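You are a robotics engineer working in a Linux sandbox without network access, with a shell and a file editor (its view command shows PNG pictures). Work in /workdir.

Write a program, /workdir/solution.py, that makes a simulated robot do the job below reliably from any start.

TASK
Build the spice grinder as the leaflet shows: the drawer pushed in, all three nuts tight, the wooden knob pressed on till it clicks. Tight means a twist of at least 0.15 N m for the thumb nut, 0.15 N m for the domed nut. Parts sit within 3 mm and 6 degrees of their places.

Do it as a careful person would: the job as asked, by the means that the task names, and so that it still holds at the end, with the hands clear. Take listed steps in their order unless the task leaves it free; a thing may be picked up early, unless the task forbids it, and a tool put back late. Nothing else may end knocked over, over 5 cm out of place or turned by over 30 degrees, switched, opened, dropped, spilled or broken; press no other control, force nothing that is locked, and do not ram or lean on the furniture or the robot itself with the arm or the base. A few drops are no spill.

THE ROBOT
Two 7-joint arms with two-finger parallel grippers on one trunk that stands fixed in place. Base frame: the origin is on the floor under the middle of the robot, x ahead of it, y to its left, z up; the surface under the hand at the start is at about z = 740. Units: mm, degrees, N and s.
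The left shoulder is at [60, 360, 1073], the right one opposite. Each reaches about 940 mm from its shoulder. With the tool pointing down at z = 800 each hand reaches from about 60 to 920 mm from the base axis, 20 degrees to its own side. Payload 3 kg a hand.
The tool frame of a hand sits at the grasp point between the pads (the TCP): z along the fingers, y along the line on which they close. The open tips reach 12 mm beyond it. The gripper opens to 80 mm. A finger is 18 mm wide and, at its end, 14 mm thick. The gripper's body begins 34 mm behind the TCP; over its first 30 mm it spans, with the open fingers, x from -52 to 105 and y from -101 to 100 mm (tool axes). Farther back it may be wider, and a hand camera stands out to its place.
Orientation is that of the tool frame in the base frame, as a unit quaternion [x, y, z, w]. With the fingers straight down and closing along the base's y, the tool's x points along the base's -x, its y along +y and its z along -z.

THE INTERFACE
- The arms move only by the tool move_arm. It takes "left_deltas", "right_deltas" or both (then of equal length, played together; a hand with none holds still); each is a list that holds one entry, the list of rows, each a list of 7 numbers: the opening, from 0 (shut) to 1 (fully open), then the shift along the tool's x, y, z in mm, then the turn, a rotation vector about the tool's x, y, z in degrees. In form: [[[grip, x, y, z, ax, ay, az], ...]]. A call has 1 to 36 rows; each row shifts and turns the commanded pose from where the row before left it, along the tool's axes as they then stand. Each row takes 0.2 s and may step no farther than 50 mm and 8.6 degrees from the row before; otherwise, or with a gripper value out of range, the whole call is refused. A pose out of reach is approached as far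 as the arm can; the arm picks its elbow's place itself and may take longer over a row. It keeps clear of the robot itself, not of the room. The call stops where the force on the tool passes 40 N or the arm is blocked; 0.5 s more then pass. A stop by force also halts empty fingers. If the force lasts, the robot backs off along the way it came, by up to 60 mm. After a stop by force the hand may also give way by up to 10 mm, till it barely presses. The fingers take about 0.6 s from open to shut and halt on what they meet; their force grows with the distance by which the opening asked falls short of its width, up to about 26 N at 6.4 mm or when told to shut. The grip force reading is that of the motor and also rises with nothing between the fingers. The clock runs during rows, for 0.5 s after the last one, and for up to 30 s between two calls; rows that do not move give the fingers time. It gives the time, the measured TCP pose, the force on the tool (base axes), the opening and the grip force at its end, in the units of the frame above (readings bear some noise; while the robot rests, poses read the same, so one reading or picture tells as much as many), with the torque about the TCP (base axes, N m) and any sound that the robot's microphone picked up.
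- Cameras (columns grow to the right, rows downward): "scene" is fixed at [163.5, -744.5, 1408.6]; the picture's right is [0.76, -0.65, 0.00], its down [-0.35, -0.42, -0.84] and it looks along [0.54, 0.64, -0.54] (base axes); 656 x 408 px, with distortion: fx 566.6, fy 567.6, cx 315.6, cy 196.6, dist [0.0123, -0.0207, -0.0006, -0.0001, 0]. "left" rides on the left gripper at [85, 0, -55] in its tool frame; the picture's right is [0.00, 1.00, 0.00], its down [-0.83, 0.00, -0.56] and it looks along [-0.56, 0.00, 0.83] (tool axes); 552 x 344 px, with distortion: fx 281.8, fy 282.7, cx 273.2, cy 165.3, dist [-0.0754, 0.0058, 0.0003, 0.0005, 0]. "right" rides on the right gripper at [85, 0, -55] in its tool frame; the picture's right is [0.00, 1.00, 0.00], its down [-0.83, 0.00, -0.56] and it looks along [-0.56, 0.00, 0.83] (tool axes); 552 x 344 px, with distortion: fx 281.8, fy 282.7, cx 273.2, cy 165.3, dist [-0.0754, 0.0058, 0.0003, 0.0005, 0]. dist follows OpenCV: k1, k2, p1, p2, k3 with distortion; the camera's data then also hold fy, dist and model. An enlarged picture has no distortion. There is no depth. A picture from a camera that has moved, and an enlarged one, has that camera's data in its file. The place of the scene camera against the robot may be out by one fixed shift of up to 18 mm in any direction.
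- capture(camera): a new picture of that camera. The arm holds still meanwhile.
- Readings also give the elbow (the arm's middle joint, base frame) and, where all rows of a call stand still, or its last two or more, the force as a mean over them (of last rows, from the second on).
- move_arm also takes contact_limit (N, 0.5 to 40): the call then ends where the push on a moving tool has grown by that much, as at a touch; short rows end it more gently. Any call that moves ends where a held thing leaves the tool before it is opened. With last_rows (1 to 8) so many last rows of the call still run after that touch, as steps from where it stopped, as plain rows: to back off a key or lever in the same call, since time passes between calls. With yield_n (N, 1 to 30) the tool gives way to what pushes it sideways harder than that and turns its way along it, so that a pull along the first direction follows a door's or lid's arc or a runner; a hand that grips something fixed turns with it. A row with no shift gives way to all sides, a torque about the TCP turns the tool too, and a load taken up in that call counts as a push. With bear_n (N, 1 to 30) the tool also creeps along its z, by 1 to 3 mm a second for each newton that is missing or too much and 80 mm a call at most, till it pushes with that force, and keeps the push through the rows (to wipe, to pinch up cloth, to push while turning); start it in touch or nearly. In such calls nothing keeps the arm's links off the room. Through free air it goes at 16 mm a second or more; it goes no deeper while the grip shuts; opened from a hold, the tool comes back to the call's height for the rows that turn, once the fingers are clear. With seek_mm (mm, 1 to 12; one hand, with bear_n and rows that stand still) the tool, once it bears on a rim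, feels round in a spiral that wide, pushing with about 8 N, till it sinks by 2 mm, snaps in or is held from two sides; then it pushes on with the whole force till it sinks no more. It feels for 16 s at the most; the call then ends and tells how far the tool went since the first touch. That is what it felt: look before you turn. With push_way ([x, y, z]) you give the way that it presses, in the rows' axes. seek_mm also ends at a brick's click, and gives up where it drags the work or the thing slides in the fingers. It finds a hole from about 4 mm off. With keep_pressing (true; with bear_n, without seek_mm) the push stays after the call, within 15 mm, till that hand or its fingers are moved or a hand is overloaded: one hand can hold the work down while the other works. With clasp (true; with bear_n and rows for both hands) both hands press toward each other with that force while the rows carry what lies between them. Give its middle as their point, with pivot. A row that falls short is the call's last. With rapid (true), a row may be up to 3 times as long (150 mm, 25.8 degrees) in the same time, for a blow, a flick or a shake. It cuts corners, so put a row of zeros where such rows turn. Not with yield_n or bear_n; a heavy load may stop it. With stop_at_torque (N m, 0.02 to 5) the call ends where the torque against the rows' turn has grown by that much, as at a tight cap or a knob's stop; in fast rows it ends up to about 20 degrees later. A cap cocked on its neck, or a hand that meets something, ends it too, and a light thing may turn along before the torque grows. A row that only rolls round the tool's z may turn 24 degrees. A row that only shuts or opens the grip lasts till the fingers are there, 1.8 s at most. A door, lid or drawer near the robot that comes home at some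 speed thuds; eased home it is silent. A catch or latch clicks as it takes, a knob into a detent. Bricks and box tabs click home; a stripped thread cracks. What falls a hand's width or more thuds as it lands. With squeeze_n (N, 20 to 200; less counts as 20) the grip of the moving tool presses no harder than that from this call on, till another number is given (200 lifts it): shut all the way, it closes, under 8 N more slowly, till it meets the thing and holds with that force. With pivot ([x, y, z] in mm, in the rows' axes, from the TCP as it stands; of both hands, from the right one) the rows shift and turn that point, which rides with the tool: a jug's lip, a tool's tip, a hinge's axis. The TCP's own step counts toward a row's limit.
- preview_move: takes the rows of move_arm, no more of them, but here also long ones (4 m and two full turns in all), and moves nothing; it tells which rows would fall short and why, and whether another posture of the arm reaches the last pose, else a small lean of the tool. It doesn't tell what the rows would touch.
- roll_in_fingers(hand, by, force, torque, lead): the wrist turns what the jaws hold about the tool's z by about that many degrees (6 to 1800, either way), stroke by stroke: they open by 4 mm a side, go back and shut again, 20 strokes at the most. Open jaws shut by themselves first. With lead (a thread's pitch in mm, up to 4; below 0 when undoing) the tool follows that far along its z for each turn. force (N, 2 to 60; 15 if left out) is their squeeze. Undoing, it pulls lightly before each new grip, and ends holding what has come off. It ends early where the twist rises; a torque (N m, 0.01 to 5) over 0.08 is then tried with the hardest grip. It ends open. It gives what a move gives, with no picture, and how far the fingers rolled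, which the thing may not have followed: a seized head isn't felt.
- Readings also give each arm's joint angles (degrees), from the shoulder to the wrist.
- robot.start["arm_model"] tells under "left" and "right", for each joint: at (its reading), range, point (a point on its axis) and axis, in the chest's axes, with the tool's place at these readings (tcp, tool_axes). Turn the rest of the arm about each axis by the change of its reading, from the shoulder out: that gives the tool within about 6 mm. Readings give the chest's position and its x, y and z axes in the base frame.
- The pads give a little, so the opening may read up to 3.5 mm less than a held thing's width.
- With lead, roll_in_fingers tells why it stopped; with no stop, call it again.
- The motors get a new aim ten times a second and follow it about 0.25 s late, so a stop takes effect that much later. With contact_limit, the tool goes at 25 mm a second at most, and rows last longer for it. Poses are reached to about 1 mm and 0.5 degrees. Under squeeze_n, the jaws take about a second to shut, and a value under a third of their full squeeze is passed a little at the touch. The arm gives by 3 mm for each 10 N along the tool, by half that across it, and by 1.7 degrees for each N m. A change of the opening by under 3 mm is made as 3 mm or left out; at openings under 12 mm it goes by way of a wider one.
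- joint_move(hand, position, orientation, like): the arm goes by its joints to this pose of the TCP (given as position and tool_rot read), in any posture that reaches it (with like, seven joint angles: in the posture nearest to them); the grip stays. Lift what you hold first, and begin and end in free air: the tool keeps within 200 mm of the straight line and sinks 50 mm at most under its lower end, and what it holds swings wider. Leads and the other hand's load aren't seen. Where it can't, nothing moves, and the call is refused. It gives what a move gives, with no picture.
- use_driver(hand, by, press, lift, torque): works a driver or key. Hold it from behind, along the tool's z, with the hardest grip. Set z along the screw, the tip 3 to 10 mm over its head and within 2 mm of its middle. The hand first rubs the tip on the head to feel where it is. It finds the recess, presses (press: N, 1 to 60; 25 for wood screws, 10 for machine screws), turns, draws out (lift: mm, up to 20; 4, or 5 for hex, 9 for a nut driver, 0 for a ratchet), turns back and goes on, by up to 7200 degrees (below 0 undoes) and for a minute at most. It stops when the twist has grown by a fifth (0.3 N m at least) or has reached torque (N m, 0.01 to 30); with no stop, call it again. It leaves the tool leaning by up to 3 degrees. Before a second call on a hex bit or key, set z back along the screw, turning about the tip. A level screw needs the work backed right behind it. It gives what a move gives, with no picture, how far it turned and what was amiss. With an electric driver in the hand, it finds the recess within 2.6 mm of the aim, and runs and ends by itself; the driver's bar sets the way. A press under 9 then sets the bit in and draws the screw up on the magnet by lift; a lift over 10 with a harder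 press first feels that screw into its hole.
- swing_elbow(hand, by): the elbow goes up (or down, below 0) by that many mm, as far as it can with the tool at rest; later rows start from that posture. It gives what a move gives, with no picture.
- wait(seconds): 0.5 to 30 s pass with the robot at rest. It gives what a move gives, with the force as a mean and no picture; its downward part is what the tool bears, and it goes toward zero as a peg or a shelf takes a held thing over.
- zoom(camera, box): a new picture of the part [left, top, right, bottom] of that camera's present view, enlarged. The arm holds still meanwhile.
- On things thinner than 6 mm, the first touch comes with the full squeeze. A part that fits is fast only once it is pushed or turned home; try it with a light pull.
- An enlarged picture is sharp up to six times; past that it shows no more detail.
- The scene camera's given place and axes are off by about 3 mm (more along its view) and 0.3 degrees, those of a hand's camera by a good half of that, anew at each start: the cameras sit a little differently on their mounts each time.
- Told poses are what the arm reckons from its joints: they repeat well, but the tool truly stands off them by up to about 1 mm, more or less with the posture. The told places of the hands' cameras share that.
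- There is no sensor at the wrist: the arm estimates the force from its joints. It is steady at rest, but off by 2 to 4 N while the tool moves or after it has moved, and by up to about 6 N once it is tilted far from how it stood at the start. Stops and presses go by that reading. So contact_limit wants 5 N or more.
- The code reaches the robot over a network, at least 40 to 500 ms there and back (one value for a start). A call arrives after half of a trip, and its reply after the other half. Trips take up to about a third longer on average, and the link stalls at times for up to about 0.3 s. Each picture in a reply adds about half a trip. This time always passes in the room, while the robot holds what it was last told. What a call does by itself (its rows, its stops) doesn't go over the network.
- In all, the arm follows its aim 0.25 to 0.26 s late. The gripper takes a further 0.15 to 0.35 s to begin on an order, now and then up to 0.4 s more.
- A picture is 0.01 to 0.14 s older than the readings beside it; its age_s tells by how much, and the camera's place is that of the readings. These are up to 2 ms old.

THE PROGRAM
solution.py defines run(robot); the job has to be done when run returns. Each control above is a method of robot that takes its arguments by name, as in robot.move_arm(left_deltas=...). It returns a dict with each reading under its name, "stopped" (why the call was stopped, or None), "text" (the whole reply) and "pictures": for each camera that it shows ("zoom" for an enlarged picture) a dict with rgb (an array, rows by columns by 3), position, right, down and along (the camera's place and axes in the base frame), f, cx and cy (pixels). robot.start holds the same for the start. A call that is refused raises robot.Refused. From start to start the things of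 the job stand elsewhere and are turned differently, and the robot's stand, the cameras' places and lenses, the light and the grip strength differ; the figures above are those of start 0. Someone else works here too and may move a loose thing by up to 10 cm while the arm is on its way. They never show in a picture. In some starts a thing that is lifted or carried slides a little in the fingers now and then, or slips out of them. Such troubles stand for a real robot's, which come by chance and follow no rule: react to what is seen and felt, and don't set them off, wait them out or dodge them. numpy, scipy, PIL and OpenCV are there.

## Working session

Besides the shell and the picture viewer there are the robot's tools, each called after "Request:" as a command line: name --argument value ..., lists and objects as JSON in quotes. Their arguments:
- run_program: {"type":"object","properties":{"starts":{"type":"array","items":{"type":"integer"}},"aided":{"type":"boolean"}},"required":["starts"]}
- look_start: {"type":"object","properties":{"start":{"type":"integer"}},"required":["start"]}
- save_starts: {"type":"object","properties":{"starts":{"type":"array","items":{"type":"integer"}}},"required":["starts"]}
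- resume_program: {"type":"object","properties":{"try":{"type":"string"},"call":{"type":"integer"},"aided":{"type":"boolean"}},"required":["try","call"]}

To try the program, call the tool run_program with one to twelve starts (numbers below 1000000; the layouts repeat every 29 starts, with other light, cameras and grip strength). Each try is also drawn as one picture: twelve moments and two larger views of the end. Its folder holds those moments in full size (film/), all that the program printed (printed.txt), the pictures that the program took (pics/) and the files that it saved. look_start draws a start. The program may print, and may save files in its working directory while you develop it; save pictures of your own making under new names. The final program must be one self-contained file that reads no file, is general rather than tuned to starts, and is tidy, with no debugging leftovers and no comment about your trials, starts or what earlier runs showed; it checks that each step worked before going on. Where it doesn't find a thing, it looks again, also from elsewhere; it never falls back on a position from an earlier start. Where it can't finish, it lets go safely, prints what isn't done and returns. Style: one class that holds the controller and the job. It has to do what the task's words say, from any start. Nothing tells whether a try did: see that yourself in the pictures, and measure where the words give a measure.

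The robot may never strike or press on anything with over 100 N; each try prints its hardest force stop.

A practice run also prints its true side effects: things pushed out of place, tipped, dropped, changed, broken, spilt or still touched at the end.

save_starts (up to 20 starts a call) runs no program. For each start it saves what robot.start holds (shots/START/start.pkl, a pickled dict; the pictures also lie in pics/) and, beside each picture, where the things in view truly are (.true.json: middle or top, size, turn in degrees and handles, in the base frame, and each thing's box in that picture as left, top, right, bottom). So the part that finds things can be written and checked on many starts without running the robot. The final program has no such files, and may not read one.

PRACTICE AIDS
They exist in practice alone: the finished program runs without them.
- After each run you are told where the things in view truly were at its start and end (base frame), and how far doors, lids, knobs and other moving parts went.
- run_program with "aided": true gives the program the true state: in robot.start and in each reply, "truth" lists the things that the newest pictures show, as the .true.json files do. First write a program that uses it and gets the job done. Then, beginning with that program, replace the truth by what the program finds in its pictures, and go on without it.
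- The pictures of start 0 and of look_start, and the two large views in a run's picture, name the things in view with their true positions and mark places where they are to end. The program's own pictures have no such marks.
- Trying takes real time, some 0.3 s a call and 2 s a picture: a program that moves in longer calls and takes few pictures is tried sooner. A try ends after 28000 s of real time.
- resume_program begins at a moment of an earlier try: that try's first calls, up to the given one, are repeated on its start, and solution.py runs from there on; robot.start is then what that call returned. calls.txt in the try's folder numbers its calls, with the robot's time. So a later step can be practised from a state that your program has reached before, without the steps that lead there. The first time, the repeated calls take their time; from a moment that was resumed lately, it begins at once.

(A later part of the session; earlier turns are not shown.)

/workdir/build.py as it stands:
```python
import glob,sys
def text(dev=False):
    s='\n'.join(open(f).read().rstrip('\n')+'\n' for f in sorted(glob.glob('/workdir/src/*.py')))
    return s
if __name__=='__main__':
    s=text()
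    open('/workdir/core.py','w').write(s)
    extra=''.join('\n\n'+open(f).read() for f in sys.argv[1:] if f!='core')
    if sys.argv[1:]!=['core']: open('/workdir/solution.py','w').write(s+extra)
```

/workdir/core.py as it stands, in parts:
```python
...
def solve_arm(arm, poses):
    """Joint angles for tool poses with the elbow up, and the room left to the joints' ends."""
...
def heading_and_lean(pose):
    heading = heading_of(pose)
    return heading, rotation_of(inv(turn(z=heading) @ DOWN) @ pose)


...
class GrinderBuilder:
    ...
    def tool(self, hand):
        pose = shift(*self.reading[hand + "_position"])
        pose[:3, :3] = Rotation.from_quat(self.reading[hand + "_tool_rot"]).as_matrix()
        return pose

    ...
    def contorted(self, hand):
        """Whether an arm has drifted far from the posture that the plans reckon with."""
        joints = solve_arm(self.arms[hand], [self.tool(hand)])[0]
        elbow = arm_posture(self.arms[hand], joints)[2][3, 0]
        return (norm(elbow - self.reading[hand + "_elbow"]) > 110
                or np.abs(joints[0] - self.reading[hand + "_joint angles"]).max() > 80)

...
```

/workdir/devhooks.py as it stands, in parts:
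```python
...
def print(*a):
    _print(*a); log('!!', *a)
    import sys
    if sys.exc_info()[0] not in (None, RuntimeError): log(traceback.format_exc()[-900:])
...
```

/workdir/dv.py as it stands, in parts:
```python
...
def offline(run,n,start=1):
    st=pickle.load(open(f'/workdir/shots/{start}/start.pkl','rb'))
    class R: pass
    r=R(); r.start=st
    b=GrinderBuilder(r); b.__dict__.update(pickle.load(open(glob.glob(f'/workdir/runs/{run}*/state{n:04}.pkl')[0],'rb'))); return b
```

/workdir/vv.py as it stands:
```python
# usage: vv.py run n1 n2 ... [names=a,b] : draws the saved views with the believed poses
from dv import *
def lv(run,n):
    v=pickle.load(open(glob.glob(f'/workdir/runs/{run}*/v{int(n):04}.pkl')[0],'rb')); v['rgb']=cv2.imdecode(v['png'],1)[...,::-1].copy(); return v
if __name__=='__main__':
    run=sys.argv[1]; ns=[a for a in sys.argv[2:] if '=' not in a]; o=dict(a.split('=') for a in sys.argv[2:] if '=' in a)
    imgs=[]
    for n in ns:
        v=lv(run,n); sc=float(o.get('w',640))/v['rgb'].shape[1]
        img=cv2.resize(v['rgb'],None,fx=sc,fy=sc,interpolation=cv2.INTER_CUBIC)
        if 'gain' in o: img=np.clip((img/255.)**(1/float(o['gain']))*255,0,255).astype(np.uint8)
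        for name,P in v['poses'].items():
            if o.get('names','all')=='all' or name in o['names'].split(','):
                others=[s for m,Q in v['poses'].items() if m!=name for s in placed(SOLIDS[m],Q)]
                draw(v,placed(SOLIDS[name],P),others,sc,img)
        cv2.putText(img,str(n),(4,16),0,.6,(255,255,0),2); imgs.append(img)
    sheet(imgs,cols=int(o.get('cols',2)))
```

```bash
cd /workdir && for s in 1 4 5 10; do echo "--- $s"; grep -h "RESULT\|^!!\|toppling\|^ put down" runs/044_start$s/log.txt | cut -c1-140; done
```

```text
--- 1
 put down [439.94 100.   740.  ] y0.00 t0.00
 put down [ 479.93 -240.    740.  ] y0.00 t0.00
RESULT topple trouble bushing there is no free path for the left hand
 put down [659.94 320.   740.  ] y0.00 t0.00
RESULT righted bushing True 20 calls [661.0, 320.0, 747.0] tilt 0
  toppling from 0 at 90
RESULT toppled first thumb nut seen [ 712.2  -428.13  751.73] y-137.06 t89.19 true [707.0, -433.0, 751.0] tilt 90
  toppling from 89 at 179
RESULT toppled first thumb nut seen [ 744.91 -435.83  740.  ] y-0.12 t0.00 true [743.0, -436.0, 747.0] tilt 180
RESULT righted first thumb nut True 0 calls [743.0, -436.0, 747.0] tilt 180
  toppling from 0 at 100
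RESULT toppled ring seen [437.72  54.57 740.  ] y-0.00 t0.00 true [438.0, 54.0, 751.0] tilt 0
RESULT righted ring True 0 calls [438.0, 54.0, 751.0] tilt 0
  toppling from 0 at 73
RESULT toppled hopper seen [512.28 368.59 740.  ] y0.23 t0.00 true [512.0, 368.0, 761.0] tilt 0
RESULT righted hopper True 0 calls [512.0, 368.0, 761.0] tilt 0
  toppling from 0 at 90
RESULT toppled shaft seen [ 476.   -418.46  755.11] y133.76 t96.66 true [441.0, -382.0, 749.0] tilt 96
 put down [ 480. -380.  740.] y90.00 t0.00
RESULT righted shaft True 18 calls [479.0, -380.0, 791.0] tilt 0
--- 4
 put down [480.63 359.37 740.  ] y-135.00 t0.00
  toppling from 0 at 100
RESULT toppled shaft seen [735.99 510.84 753.45] y-88.80 t95.00 true [737.0, 460.0, 749.0] tilt 96
 put down [680. 420. 740.] y-90.00 t0.00
RESULT righted shaft True 17 calls [681.0, 421.0, 791.0] tilt 0
  toppling from 0 at 100
RESULT toppled ring seen [ 364.71 -154.26  740.  ] y-0.04 t0.00 true [365.0, -154.0, 751.0] tilt 0
  toppling from 0 at 100
RESULT toppled ring seen [ 458.27 -276.91  740.  ] y0.05 t0.00 true [458.0, -277.0, 751.0] tilt 0
RESULT righted ring True 0 calls [458.0, -277.0, 751.0] tilt 0
  toppling from 0 at 90
RESULT toppled second thumb nut seen [ 719.03 -420.28  751.81] y-88.15 t90.05 true [719.0, -429.0, 751.0] tilt 90
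  toppling from 90 at 170
RESULT toppled second thumb nut seen [ 676.98 -415.7   740.  ] y0.22 t0.00 true [676.0, -416.0, 747.0] tilt 0
RESULT righted second thumb nut True 0 calls [676.0, -416.0, 747.0] tilt 0
  toppling from 80 at 160
RESULT toppled knob seen [ 656.19 -414.29  750.8 ] y119.69 t79.00 true [646.0, -400.0, 754.0] tilt 79
  toppling from 79 at 179
RESULT topple trouble knob the right hand was stopped on its way
RESULT lost the right hand was stopped on its way
--- 5
 put down [740.86 180.23 740.  ] y-75.00 t0.00
  toppling from 0 at 100
RESULT toppled ring seen [ 366.61 -298.77  740.  ] y-0.00 t0.00 true [366.0, -298.0, 751.0] tilt 0
  toppling from 0 at 100
RESULT toppled ring seen [ 459.43 -248.36  740.  ] y-0.03 t0.00 true [460.0, -250.0, 751.0] tilt 0
RESULT righted ring True 0 calls [460.0, -250.0, 751.0] tilt 0
  toppling from 0 at 73
RESULT toppled hopper seen [584.6 330.2 740. ] y-0.10 t0.00 true [584.0, 329.0, 761.0] tilt 0
  toppling from 0 at 73
RESULT toppled hopper seen [752.67 459.62 740.  ] y0.19 t0.00 true [753.0, 459.0, 761.0] tilt 0
RESULT righted hopper True 0 calls [753.0, 459.0, 761.0] tilt 0
  toppling from 0 at 90
RESULT toppled second thumb nut seen [ 555.98 -300.56  752.04] y-88.91 t91.00 true [558.0, -308.0, 751.0] tilt 90
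  toppling from 91 at 179
RESULT toppled second thumb nut seen [ 782.22 -460.21  751.77] y-152.71 t89.59 true [777.0, -464.0, 751.0] tilt 90
 put down [ 665.87 -436.61  745.57] y-150.00 t48.00
RESULT righted second thumb nut True 22 calls [667.0, -434.0, 747.0] tilt 0
  toppling from 0 at 100
RESULT topple trouble shaft not found: shaft
RESULT lost not found: shaft
--- 10
 put down [460.    59.93 740.  ] y90.00 t0.00
!! case: the second thumb nut slipped out of the fingers
  toppling from 0 at 90
RESULT toppled ring seen [ 740.36 -389.57  742.97] y-0.83 t8.78 true [741.0, -390.0, 754.0] tilt 9
  toppling from 9 at 100
RESULT toppled ring seen [ 516.78 -344.63  740.  ] y0.02 t0.00 true [516.0, -345.0, 751.0] tilt 0
RESULT righted ring True 0 calls [516.0, -345.0, 751.0] tilt 0
  toppling from 0 at 90
RESULT toppled first thumb nut seen [ 731.04 -490.28  752.14] y-127.74 t91.41 true [728.0, -496.0, 751.0] tilt 90
  toppling from 91 at 179
RESULT toppled first thumb nut seen [ 426.74 -214.6   740.  ] y0.07 t0.00 true [427.0, -214.0, 747.0] tilt 0
RESULT righted first thumb nut True 0 calls [427.0, -214.0, 747.0] tilt 0
  toppling from 0 at 90
RESULT toppled second thumb nut seen [ 400.28 -454.33  751.8 ] y-43.50 t89.97 true [406.0, -459.0, 751.0] tilt 90
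  toppling from 90 at 140
RESULT toppled second thumb nut seen [ 411.29 -270.39  740.  ] y0.16 t0.00 true [410.0, -270.0, 747.0] tilt 0
RESULT righted second thumb nut True 0 calls [410.0, -270.0, 747.0] tilt 0
RESULT topple trouble hopper the hopper slipped out of the fingers
RESULT righted hopper True 0 calls [670.0, 348.0, 761.0] tilt 0
  toppling from 0 at 100
RESULT toppled shaft seen [778.58 130.05 753.58] y131.94 t95.54 true [745.0, 167.0, 749.0] tilt 96
 put down [440.   0. 740.] y60.00 t0.00
!! right shaft: the shaft slipped out of the fingers
 put down [660. 160. 740.] y-120.00 t0.00
RESULT righted shaft True 55 calls [662.0, 161.0, 791.0] tilt 0
```

```bash
cd /workdir && grep -n -A12 "toppling from 89 at 179" runs/044_start1/log.txt | cut -c1-220; tail -14 runs/044_start4/log.txt | cut -c1-250;  tail -5 runs/044_start5/log.txt | cut -c1-220; ls runs/044_start5/v*.pkl | tail -34 | xargs -n1 basename | tr '\n' ' '
```

```text
54:  toppling from 89 at 179
55-== RECOVER (call 159, 289 s, real 247)
56-   #163 301s r {'position': [450.0, -520.0, 1160.0], 'orientation': [0.0, 1.0, 0.0, 6.123233995736766e-17], 'like': [-24.685136929314165, -24.941716089786212, 2.021853354835011, 131.03860951567907, 0.8880210763271089,
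57-  see #179 first thumb nut: OK q0.69 c0.72 [ 744.27 -435.06  739.6 ] y-0.12 t0.38 moved(tool) [ 0.99 -0.18  0.4 ] [-0.3  -0.24  0.  ] true-err [ 1.22  0.95 -0.4 ] yaw -112.0 tilt 180
58- survey {'leafle': (912.0, -354.0, -90), 'case': (622.0, -0.0, -162), 'drawer': (675.0, 172.0, -89), 'hopper': (504.0, 264.0, 0), 'bridge': (730.0, -166.0, 78), 'rest': (702.0, -160.0, 78), 'crank': (585.0, -327.0, 74
59-== RECOVERED (call 181, 333 s, real 277)
60-RESULT toppled first thumb nut seen [ 744.91 -435.83  740.  ] y-0.12 t0.00 true [743.0, -436.0, 747.0] tilt 180
61-== right first thumb nut (call 183, 340 s, real 279)
62-RESULT righted first thumb nut True 0 calls [743.0, -436.0, 747.0] tilt 180
63- pick ring right at [474.   0. 768.] heading 165 lean [-0. 50.  0.]
64-  see #188 ring: OK q0.86 c0.59 [475.05   0.34 740.54] y-0.00 t0.09 moved(tool) [ 1.08 -0.28  0.44] [-0.01  0.09 -0.01] true-err [1.04 0.35 0.29] yaw 90.0 tilt 0
65-   #190 354s r {'contact_limit': 10} p[475.4, 0.4, 768.2] F[-1.5, 0.0, 0.2] gap 68.5  
66-  gap 49.9
== RECOVER (call 312, 669 s, real 432)
   #315 675s r {} p[442.1, -489.4, 972.9] F[-1.6, -0.6, 1.1] gap 80.1  right hand out of reach, approached as far as the arm can: row 11 (row 11: joint 5, 6, 7 at its end (1 is at the shoulder); short by 6.0 mm and 5.0 degrees)
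   #316 676s r {} p[441.2, -488.8, 974.9] F[-1.7, -1.2, 1.7] gap 80.1  right hand out of reach, approached as far as the arm can: row 1 (row 1: joint 5, 6, 7 at its end (1 is at the shoulder); short by 16.0 mm and 0.0 degrees)
   #317 676s r {} p[438.9, -488.7, 978.9] F[-2.4, -0.6, 0.8] gap 80.1  right hand out of reach, approached as far as the arm can: row 1 (row 1: joint 5, 6, 7 at its end (1 is at the shoulder); short by 16.0 mm and 0.0 degrees)
   #318 677s r {} p[432.1, -485.7, 983.6] F[-2.3, -2.3, 0.4] gap 80.1  right hand out of reach, approached as far as the arm can: row 1 (row 1: joint 5, 6, 7 at its end (1 is at the shoulder); short by 11.0 mm and 0.0 degrees)
   #320 681s r {} p[432.4, -485.6, 983.7] F[-1.6, -0.8, -1.0] gap 80.1  right hand out of reach, approached as far as the arm can: row 1 (row 1: joint 5, 6, 7 at its end (1 is at the shoulder); short by 36.0 mm and 0.0 degrees)
RESULT topple trouble knob the right hand was stopped on its way
== RECOVER (call 320, 681 s, real 436)
   #323 687s r {} p[434.2, -488.0, 981.9] F[-2.1, -0.9, 0.5] gap 80.1  right hand out of reach, approached as far as the arm can: row 2 (row 2: joint 5, 6 at its end (1 is at the shoulder); short by 3.0 mm and 4.0 degrees)
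   #324 688s r {} p[434.2, -488.0, 981.9] F[-2.0, -1.0, 0.7] gap 80.1  right hand out of reach, approached as far as the arm can: row 1 (row 1: joint 5, 6 at its end (1 is at the shoulder); short by 16.0 mm and 0.0 degrees)
   #325 688s r {} p[433.4, -487.4, 983.5] F[-0.9, -1.4, -1.0] gap 80.1  right hand out of reach, approached as far as the arm can: row 1 (row 1: joint 5, 6 at its end (1 is at the shoulder); short by 18.0 mm and 0.0 degrees)
   #326 689s r {} p[426.9, -485.2, 987.9] F[-1.0, -0.5, -1.0] gap 80.1  right hand out of reach, approached as far as the arm can: row 1 (row 1: joint 5, 6 at its end (1 is at the shoulder); short by 11.0 mm and 0.0 degrees)
   #328 693s r {} p[426.9, -485.3, 987.9] F[-1.6, 0.6, 0.1] gap 80.1  right hand out of reach, approached as far as the arm can: row 1 (row 1: joint 5, 6 at its end (1 is at the shoulder); short by 32.0 mm and 0.0 degrees)
RESULT lost the right hand was stopped on its way
RESULT topple trouble shaft not found: shaft
== RECOVER (call 330, 685 s, real 442)
  see #361 shaft: FAIL q0.00 c0.73 [ 921.   -344.67  754.86] y-109.18 t96.47 moved(tool) [0. 0. 0.] [-0.  0. -0.] true-err [ 340.95 -756.91    0.05] yaw -92.0 tilt 96
  see #363 shaft: FAIL q0.00 c0.79 [ 920.62 -347.14  754.74] y-107.64 t96.77 moved(tool) [ 2.35 -0.87  0.12] [-0.01 -0.32 -1.49] true-err [ 341.84 -759.79   -0.33] yaw -92.0 tilt 96
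RESULT lost not found: shaft
v0307.pkl v0308.pkl v0310.pkl v0311.pkl v0313.pkl v0314.pkl v0316.pkl v0317.pkl v0320.pkl v0321.pkl v0323.pkl v0324.pkl v0326.pkl v0327.pkl v0329.pkl v0330.pkl v0335.pkl v0336.pkl v0338.pkl v0339.pkl v0341.pkl v0342.pkl v0344.pkl v0345.pkl v0348.pkl v0349.pkl v0351.pkl v0352.pkl v0354.pkl v0355.pkl v0357.pkl v0358.pkl v0361.pkl v0363.pkl 
```

```bash
cd /workdir && python vv.py 044_start1 177 179 names=none w=552 gain=1.3; cp m1.png m2.png; python vv.py 044_start5 335 338 341 344 351 357 names=none w=552 cols=3; python - <<'EOF'
from dv import *
for n in (312,320):
    b=offline('044_start4',n,4); T=b.tool('right'); print(T[:3,3],heading_and_lean(T),b.reading['right_joint angles'],b.reading['right_elbow'])
    j,r=solve_arm(b.arms['right'],[T]); print(j,r,b.contorted('right'))
EOF
grep -B3 -A3 "toppling from 79 at 179" runs/044_start4/log.txt | cut -c1-200
```

```text
[ 455.2 -424.8  833.4] (np.float64(44.987047705785464), array([  0.12, -49.76,   0.  ])) [-87.7, 46.8, 40.2, 144.5, -106.7, -21.7, 6.0] [123.8, -631.2, 1243.0]
[[ -18.83    8.61   -2.4   154.62   99.09   45.26 -158.21]] [19.38] True
[ 432.4 -485.6  983.7] (np.float64(19.501249205884523), array([  0.76, -22.81,  -0.  ])) [-127.3, 8.0, 99.2, 133.6, -164.0, -32.8, 118.9] [106.1, -434.1, 1388.2]
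[[-18.95 -25.75  -0.79 164.45  31.28  26.18 -65.65]] [9.55] True
  see #303 knob: OK q0.65 c0.75 [ 655.91 -414.93  750.98] y119.52 t79.01 moved(tool) [-0.13 -0.56 -0.44] [-0.13 -0.01  0.11] true-err [0.97 0.88 0.51] yaw 63.0 tilt 79
   #306 654s r {'contact_limit': 10} p[645.0, -395.0, 757.5] F[-0.4, -0.7, -1.2] gap 46.9  
  gap 29.1
  toppling from 79 at 179
== RECOVER (call 312, 669 s, real 432)
   #315 675s r {} p[442.1, -489.4, 972.9] F[-1.6, -0.6, 1.1] gap 80.1  right hand out of reach, approached as far as the arm can: row 11 (row 11: joint 5, 6, 7 at its end (1 is at the shoulder); short
   #316 676s r {} p[441.2, -488.8, 974.9] F[-1.7, -1.2, 1.7] gap 80.1  right hand out of reach, approached as far as the arm can: row 1 (row 1: joint 5, 6, 7 at its end (1 is at the shoulder); short b
```

View /workdir/m2.png

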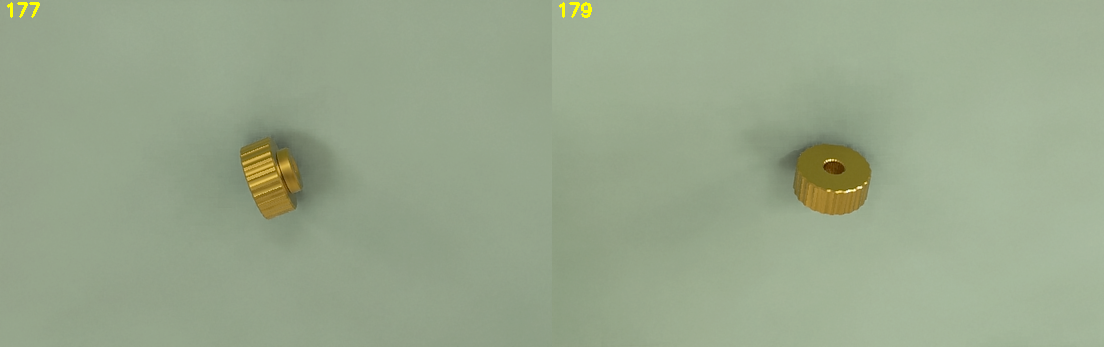

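View /workdir/m1.png

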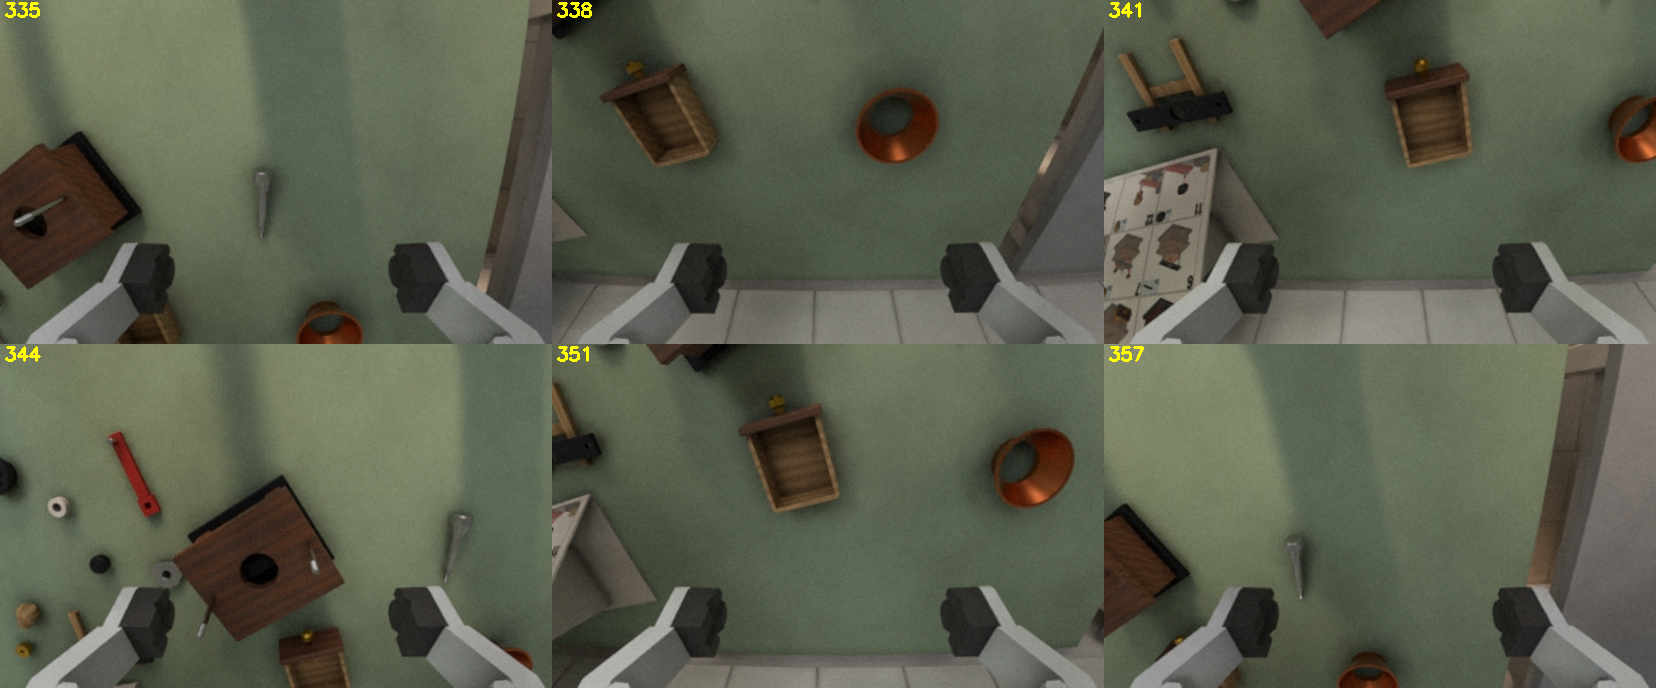

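```bash
cd /workdir && ls && wc -l src/* && cat src/40_search*
```

```text
a.txt
b.txt
bias.pkl
build.py
core.py
d1.txt
d2.txt
devhooks.py
dry.py
dry_.py
dv.py
e1.py
e2.py
ed.py
feat.pkl
geo.py
got0.pkl
got1.pkl
got10.pkl
got11.pkl
got12.pkl
got13.pkl
got14.pkl
got15.pkl
got16.pkl
got17.pkl
got18.pkl
got19.pkl
got2.pkl
got3.pkl
got4.pkl
got5.pkl
got6.pkl
got7.pkl
got8.pkl
got9.pkl
lg.sh
lib0.py
m1.png
m2.png
mont.py
o1.txt
o2.txt
p.out
p1.py
p2.py
p3.py
pics
poses.pkl
runs
shots
sm.sh
solution.py
src
src_v1
src_v2
src_v3
start0
t1.py
t10.py
t11.py
t12.py
t13.py
t14.py
t15.py
t16.py
t17.py
t18.py
t19.py
t2.py
t20.py
t21.py
t22.py
t23.py
t24.py
t25.py
t26.py
t27.py
t27b.py
t28.py
t29.py
t3.py
t30.py
t31.py
t32.py
t33.py
t34.py
t35.py
t36.py
t37.py
t38.py
t39.py
t4.py
t40.py
t5.py
t6.py
t7.py
t8.py
t9.py
t_drawer.txt
t_hopper.txt
t_ring.txt
t_shaft.txt
tab.py
tb.txt
tune.py
tune2.py
tune_bushing.pkl
tune_crank.pkl
tune_drawer.pkl
tune_hopper.pkl
tune_ring.pkl
tune_shaft.pkl
vf.py
vv.py
   209 src/10_geometry.py
    89 src/20_parts.py
   192 src/25_holds.py
   128 src/30_edges.py
   164 src/40_search.py
   161 src/50_arm.py
   508 src/60_robot.py
   749 src/70_job.py
  2200 total

# ---------------------------------------------------------------- finding by colour

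# Mean and spread of log brightness, log red/green and log blue/green, against the table's.
COLOURS = {
    "table": ((-0.15, 0.0, 0.0), (0.7, 0.055, 0.06)),
    "black": ((-1.7, 0.11, 0.14), (0.4, 0.09, 0.1)),
    "grey": ((-0.1, 0.15, 0.1), (0.45, 0.07, 0.07)),
    "brass": ((-0.6, 0.37, -0.8), (0.6, 0.13, 0.25)),
    "copper": ((-0.9, 0.8, -0.48), (0.7, 0.2, 0.2)),
    "dark wood": ((-1.0, 0.45, -0.08), (0.5, 0.08, 0.09)),
    "pale wood": ((-0.5, 0.33, -0.21), (0.6, 0.07, 0.08)),
    "red": ((-1.1, 1.1, 0.05), (0.6, 0.25, 0.14)),
}
CELL = 2.5
GRID = np.stack(np.meshgrid(np.arange(280, 1200, CELL), np.arange(-680, 680, CELL),
                            indexing="ij"), axis=-1)


def table_colour(views):
    pixels = np.vstack([view["rgb"][::4, ::4].reshape(-1, 3) for view in views]).astype(float)
    green = (pixels[:, 1] > pixels[:, 0]) & (pixels[:, 1] > pixels[:, 2] * 1.04)
    return np.median(pixels[green] if green.any() else pixels, axis=0)


def colour_maps(view):
    """How likely each pixel is to show each material."""
    if "maps" not in view:
        smooth = cv2.GaussianBlur(view["rgb"].astype(np.float32), (0, 0), 0.8)
        red, green, blue = np.moveaxis(np.log((smooth + 8) / (view["table"] + 8)), -1, 0)
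        features = np.stack([green, red - green, blue - green], axis=-1)
        odds = {name: np.exp(-0.5 * (((features - mean) / spread) ** 2).sum(axis=-1))
                for name, (mean, spread) in COLOURS.items()}
        total = sum(odds.values()) + 0.01
        maps = {name: value / total for name, value in odds.items()}
        maps["paper"] = 1 - maps["table"]
        # Polished steel mirrors the table, and shows only by standing out from it.
        ground = cv2.medianBlur(view["rgb"][..., 1].copy(), 2 * round(view["fx"] / 18) + 1)
        contrast = np.abs(np.log((smooth[..., 1] + 8) / (ground + 8.0)))
        maps["steel"] = np.clip(contrast / 0.16, 0, 1) * (maps["table"] + maps["grey"])
        view["maps"] = {name: value.astype(np.float32) for name, value in maps.items()}
    return view["maps"]


def unexplained(view, solids):
    """The pixels of a view that neither the solids nor the hands cover."""
    mask = np.ones(view["rgb"].shape[:2], np.float32)
    for solid in solids + view["hands"]:
        points = surface_points(solid, 4 + np.max(solid["high"] - solid["low"]) / 12)
        points = points[carry(inv(view["camera"]), points)[:, 2] > 20]
        if len(points) > 2:
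            pixels = np.clip(project(view, points)[0], -5000, 5000).astype(np.int32)
            hull = cv2.convexHull(pixels)
            cv2.fillConvexPoly(mask, hull, 0)
            cv2.polylines(mask, [hull], True, 0, 4)
    return mask


def layer_maker(views, known):
    """Gives layer(colour, *heights): from -1 to 1, whether the views show that colour there."""
    masks = [unexplained(view, known) for view in views]
    coarse = cv2.resize(GRID, None, fx=0.25, fy=0.25)

    @functools.cache
    def layer(colour, *heights):
        total, weight = 0.0, 0.3
        for view, mask in zip(views, masks):
            share, seen = 0.0, 1.0
            for height in heights:
                plane = np.dstack([coarse, np.full(coarse.shape[:2], TABLE_Z + height)])
                pixels = cv2.resize(project(view, plane)[0].astype(np.float32), GRID.shape[1::-1])
                share = np.maximum(share, sample(colour_maps(view)[colour], pixels))
                seen = seen * cv2.remap(mask, pixels, None, cv2.INTER_LINEAR)
            total, weight = total + seen * (2 * share - 1), weight + seen
        return total / weight

    return layer


def wall_distance(views):
    """The x at which the table ends ahead of the robot."""
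    table = cv2.blur(layer_maker(views, [])("table", 0), (5, 5)) > 0.3
    ends = np.where(table, GRID[..., 0], 0).max(axis=0)
    return np.percentile(ends[(GRID[0, :, 1] > 50) & (GRID[0, :, 1] < 450)], 60)


def colour_probes(solids):
    """Points, in groups of one colour and height, that show of solids from above."""
    groups = {}
    for solid in solids:
        if solid["colour"] == "steel":
            along = np.linspace(solid["low"][2], solid["high"][2], 21 if len(solids) == 1 else 0)
            points = carry(solid["frame"], np.outer(along, UP))
        else:
            points = surface_points(solid, CELL) - 0.8 * UP
            points = points[inside(solid, carry(inv(solid["frame"]), points), 0.3)] + 0.8 * UP
            points = points[~hidden(points, 1e4 * UP, solids) & (points[:, 2] < 100)]
        step = max(4, round(np.ptp(points[:, 2]) / 8)) if len(points) else 1
        for point in points:
            groups.setdefault((solid["colour"], round(point[2] / step) * step), []).append(point)
    return groups


def template_score(layer, groups, outline, yaw):
    """For every grid cell, how well the probes fit there with bare table round them."""
    half = int(norm(outline[:, :2], axis=1).max() / CELL) + 7

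    def cells(points):
        return np.rint(carry(turn(z=yaw), points)[:, :2] / CELL).astype(np.int32) + half

    score, count = 0.0, sum(map(len, groups.values()))
    for (colour, height), points in groups.items():
        kernel = np.zeros((2 * half + 1,) * 2, np.float32)
        np.add.at(kernel, tuple(cells(points).T), 1 / count)
        score = score + cv2.filter2D(layer(colour, height), -1, kernel)
    outside = np.ones((2 * half + 1,) * 2, np.uint8)
    cv2.fillConvexPoly(outside, cv2.convexHull(cells(outline)[:, ::-1].copy()), 0)
    away = cv2.distanceTransform(outside, cv2.DIST_L2, 3)
    border = ((away > 0.5) & (away < 4)).astype(np.float32)
    top = max(height for _, height in groups)
    return (score + cv2.filter2D(layer("table", 0, top), -1, border / border.sum())) / 2


def candidates(layer, solids, lie, yaws, allowed, count):
    """The likeliest poses of a part that lies in a given way, each with its score."""
    groups = colour_probes(placed(solids, lie))
    outline = np.vstack([surface_points(solid, 5) for solid in placed(solids, lie)])
    outline = outline[outline[:, 2] < 100]
    scores = np.array([template_score(layer, groups, outline, yaw) for yaw in yaws])
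    scores[:, ~allowed] = -1
    found = []
    for _ in range(count):
        k, i, j = np.unravel_index(np.argmax(scores), scores.shape)
        found.append((scores[k, i, j], on_table(*GRID[i, j], yaws[k]) @ lie))
        similar = np.abs(wrap(np.array(yaws) - yaws[k])) < 35
        scores[similar, max(i - 6, 0):i + 7, max(j - 6, 0):j + 7] = -1
    return found


def colour_votes(views, colour, points, solids):
    """How likely each sighting of the points is to be of that colour."""
    votes = [np.zeros(0)]
    for view in views:
        pixels, seen = project(view, points)
        seen[seen] = ~hidden(points[seen], view["camera"][:3, 3], solids + view["hands"])
        if seen.any():
            votes.append(sample(colour_maps(view)[colour], pixels[seen][None])[0])
    return np.concatenate(votes)


def colour_share(solids, pose, views, others):
    """The share of a part's visible surface that has the colour it should have."""
    solids, votes = placed(solids, pose), []
    spacing = 1 + max(np.max(s["high"] - s["low"]) for s in solids) / 20
    for solid in solids:
        if solid["colour"] != "steel" or len(solids) == 1:
            points = surface_points(solid, spacing)
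            votes.append(colour_votes(views, solid["colour"], points, solids + others))
    votes = np.concatenate(votes)
    return votes.sum() / (len(votes) + 5)


def main_colour(solids):
    return max(solids, key=lambda solid: np.prod(solid["high"] - solid["low"]))["colour"]
```

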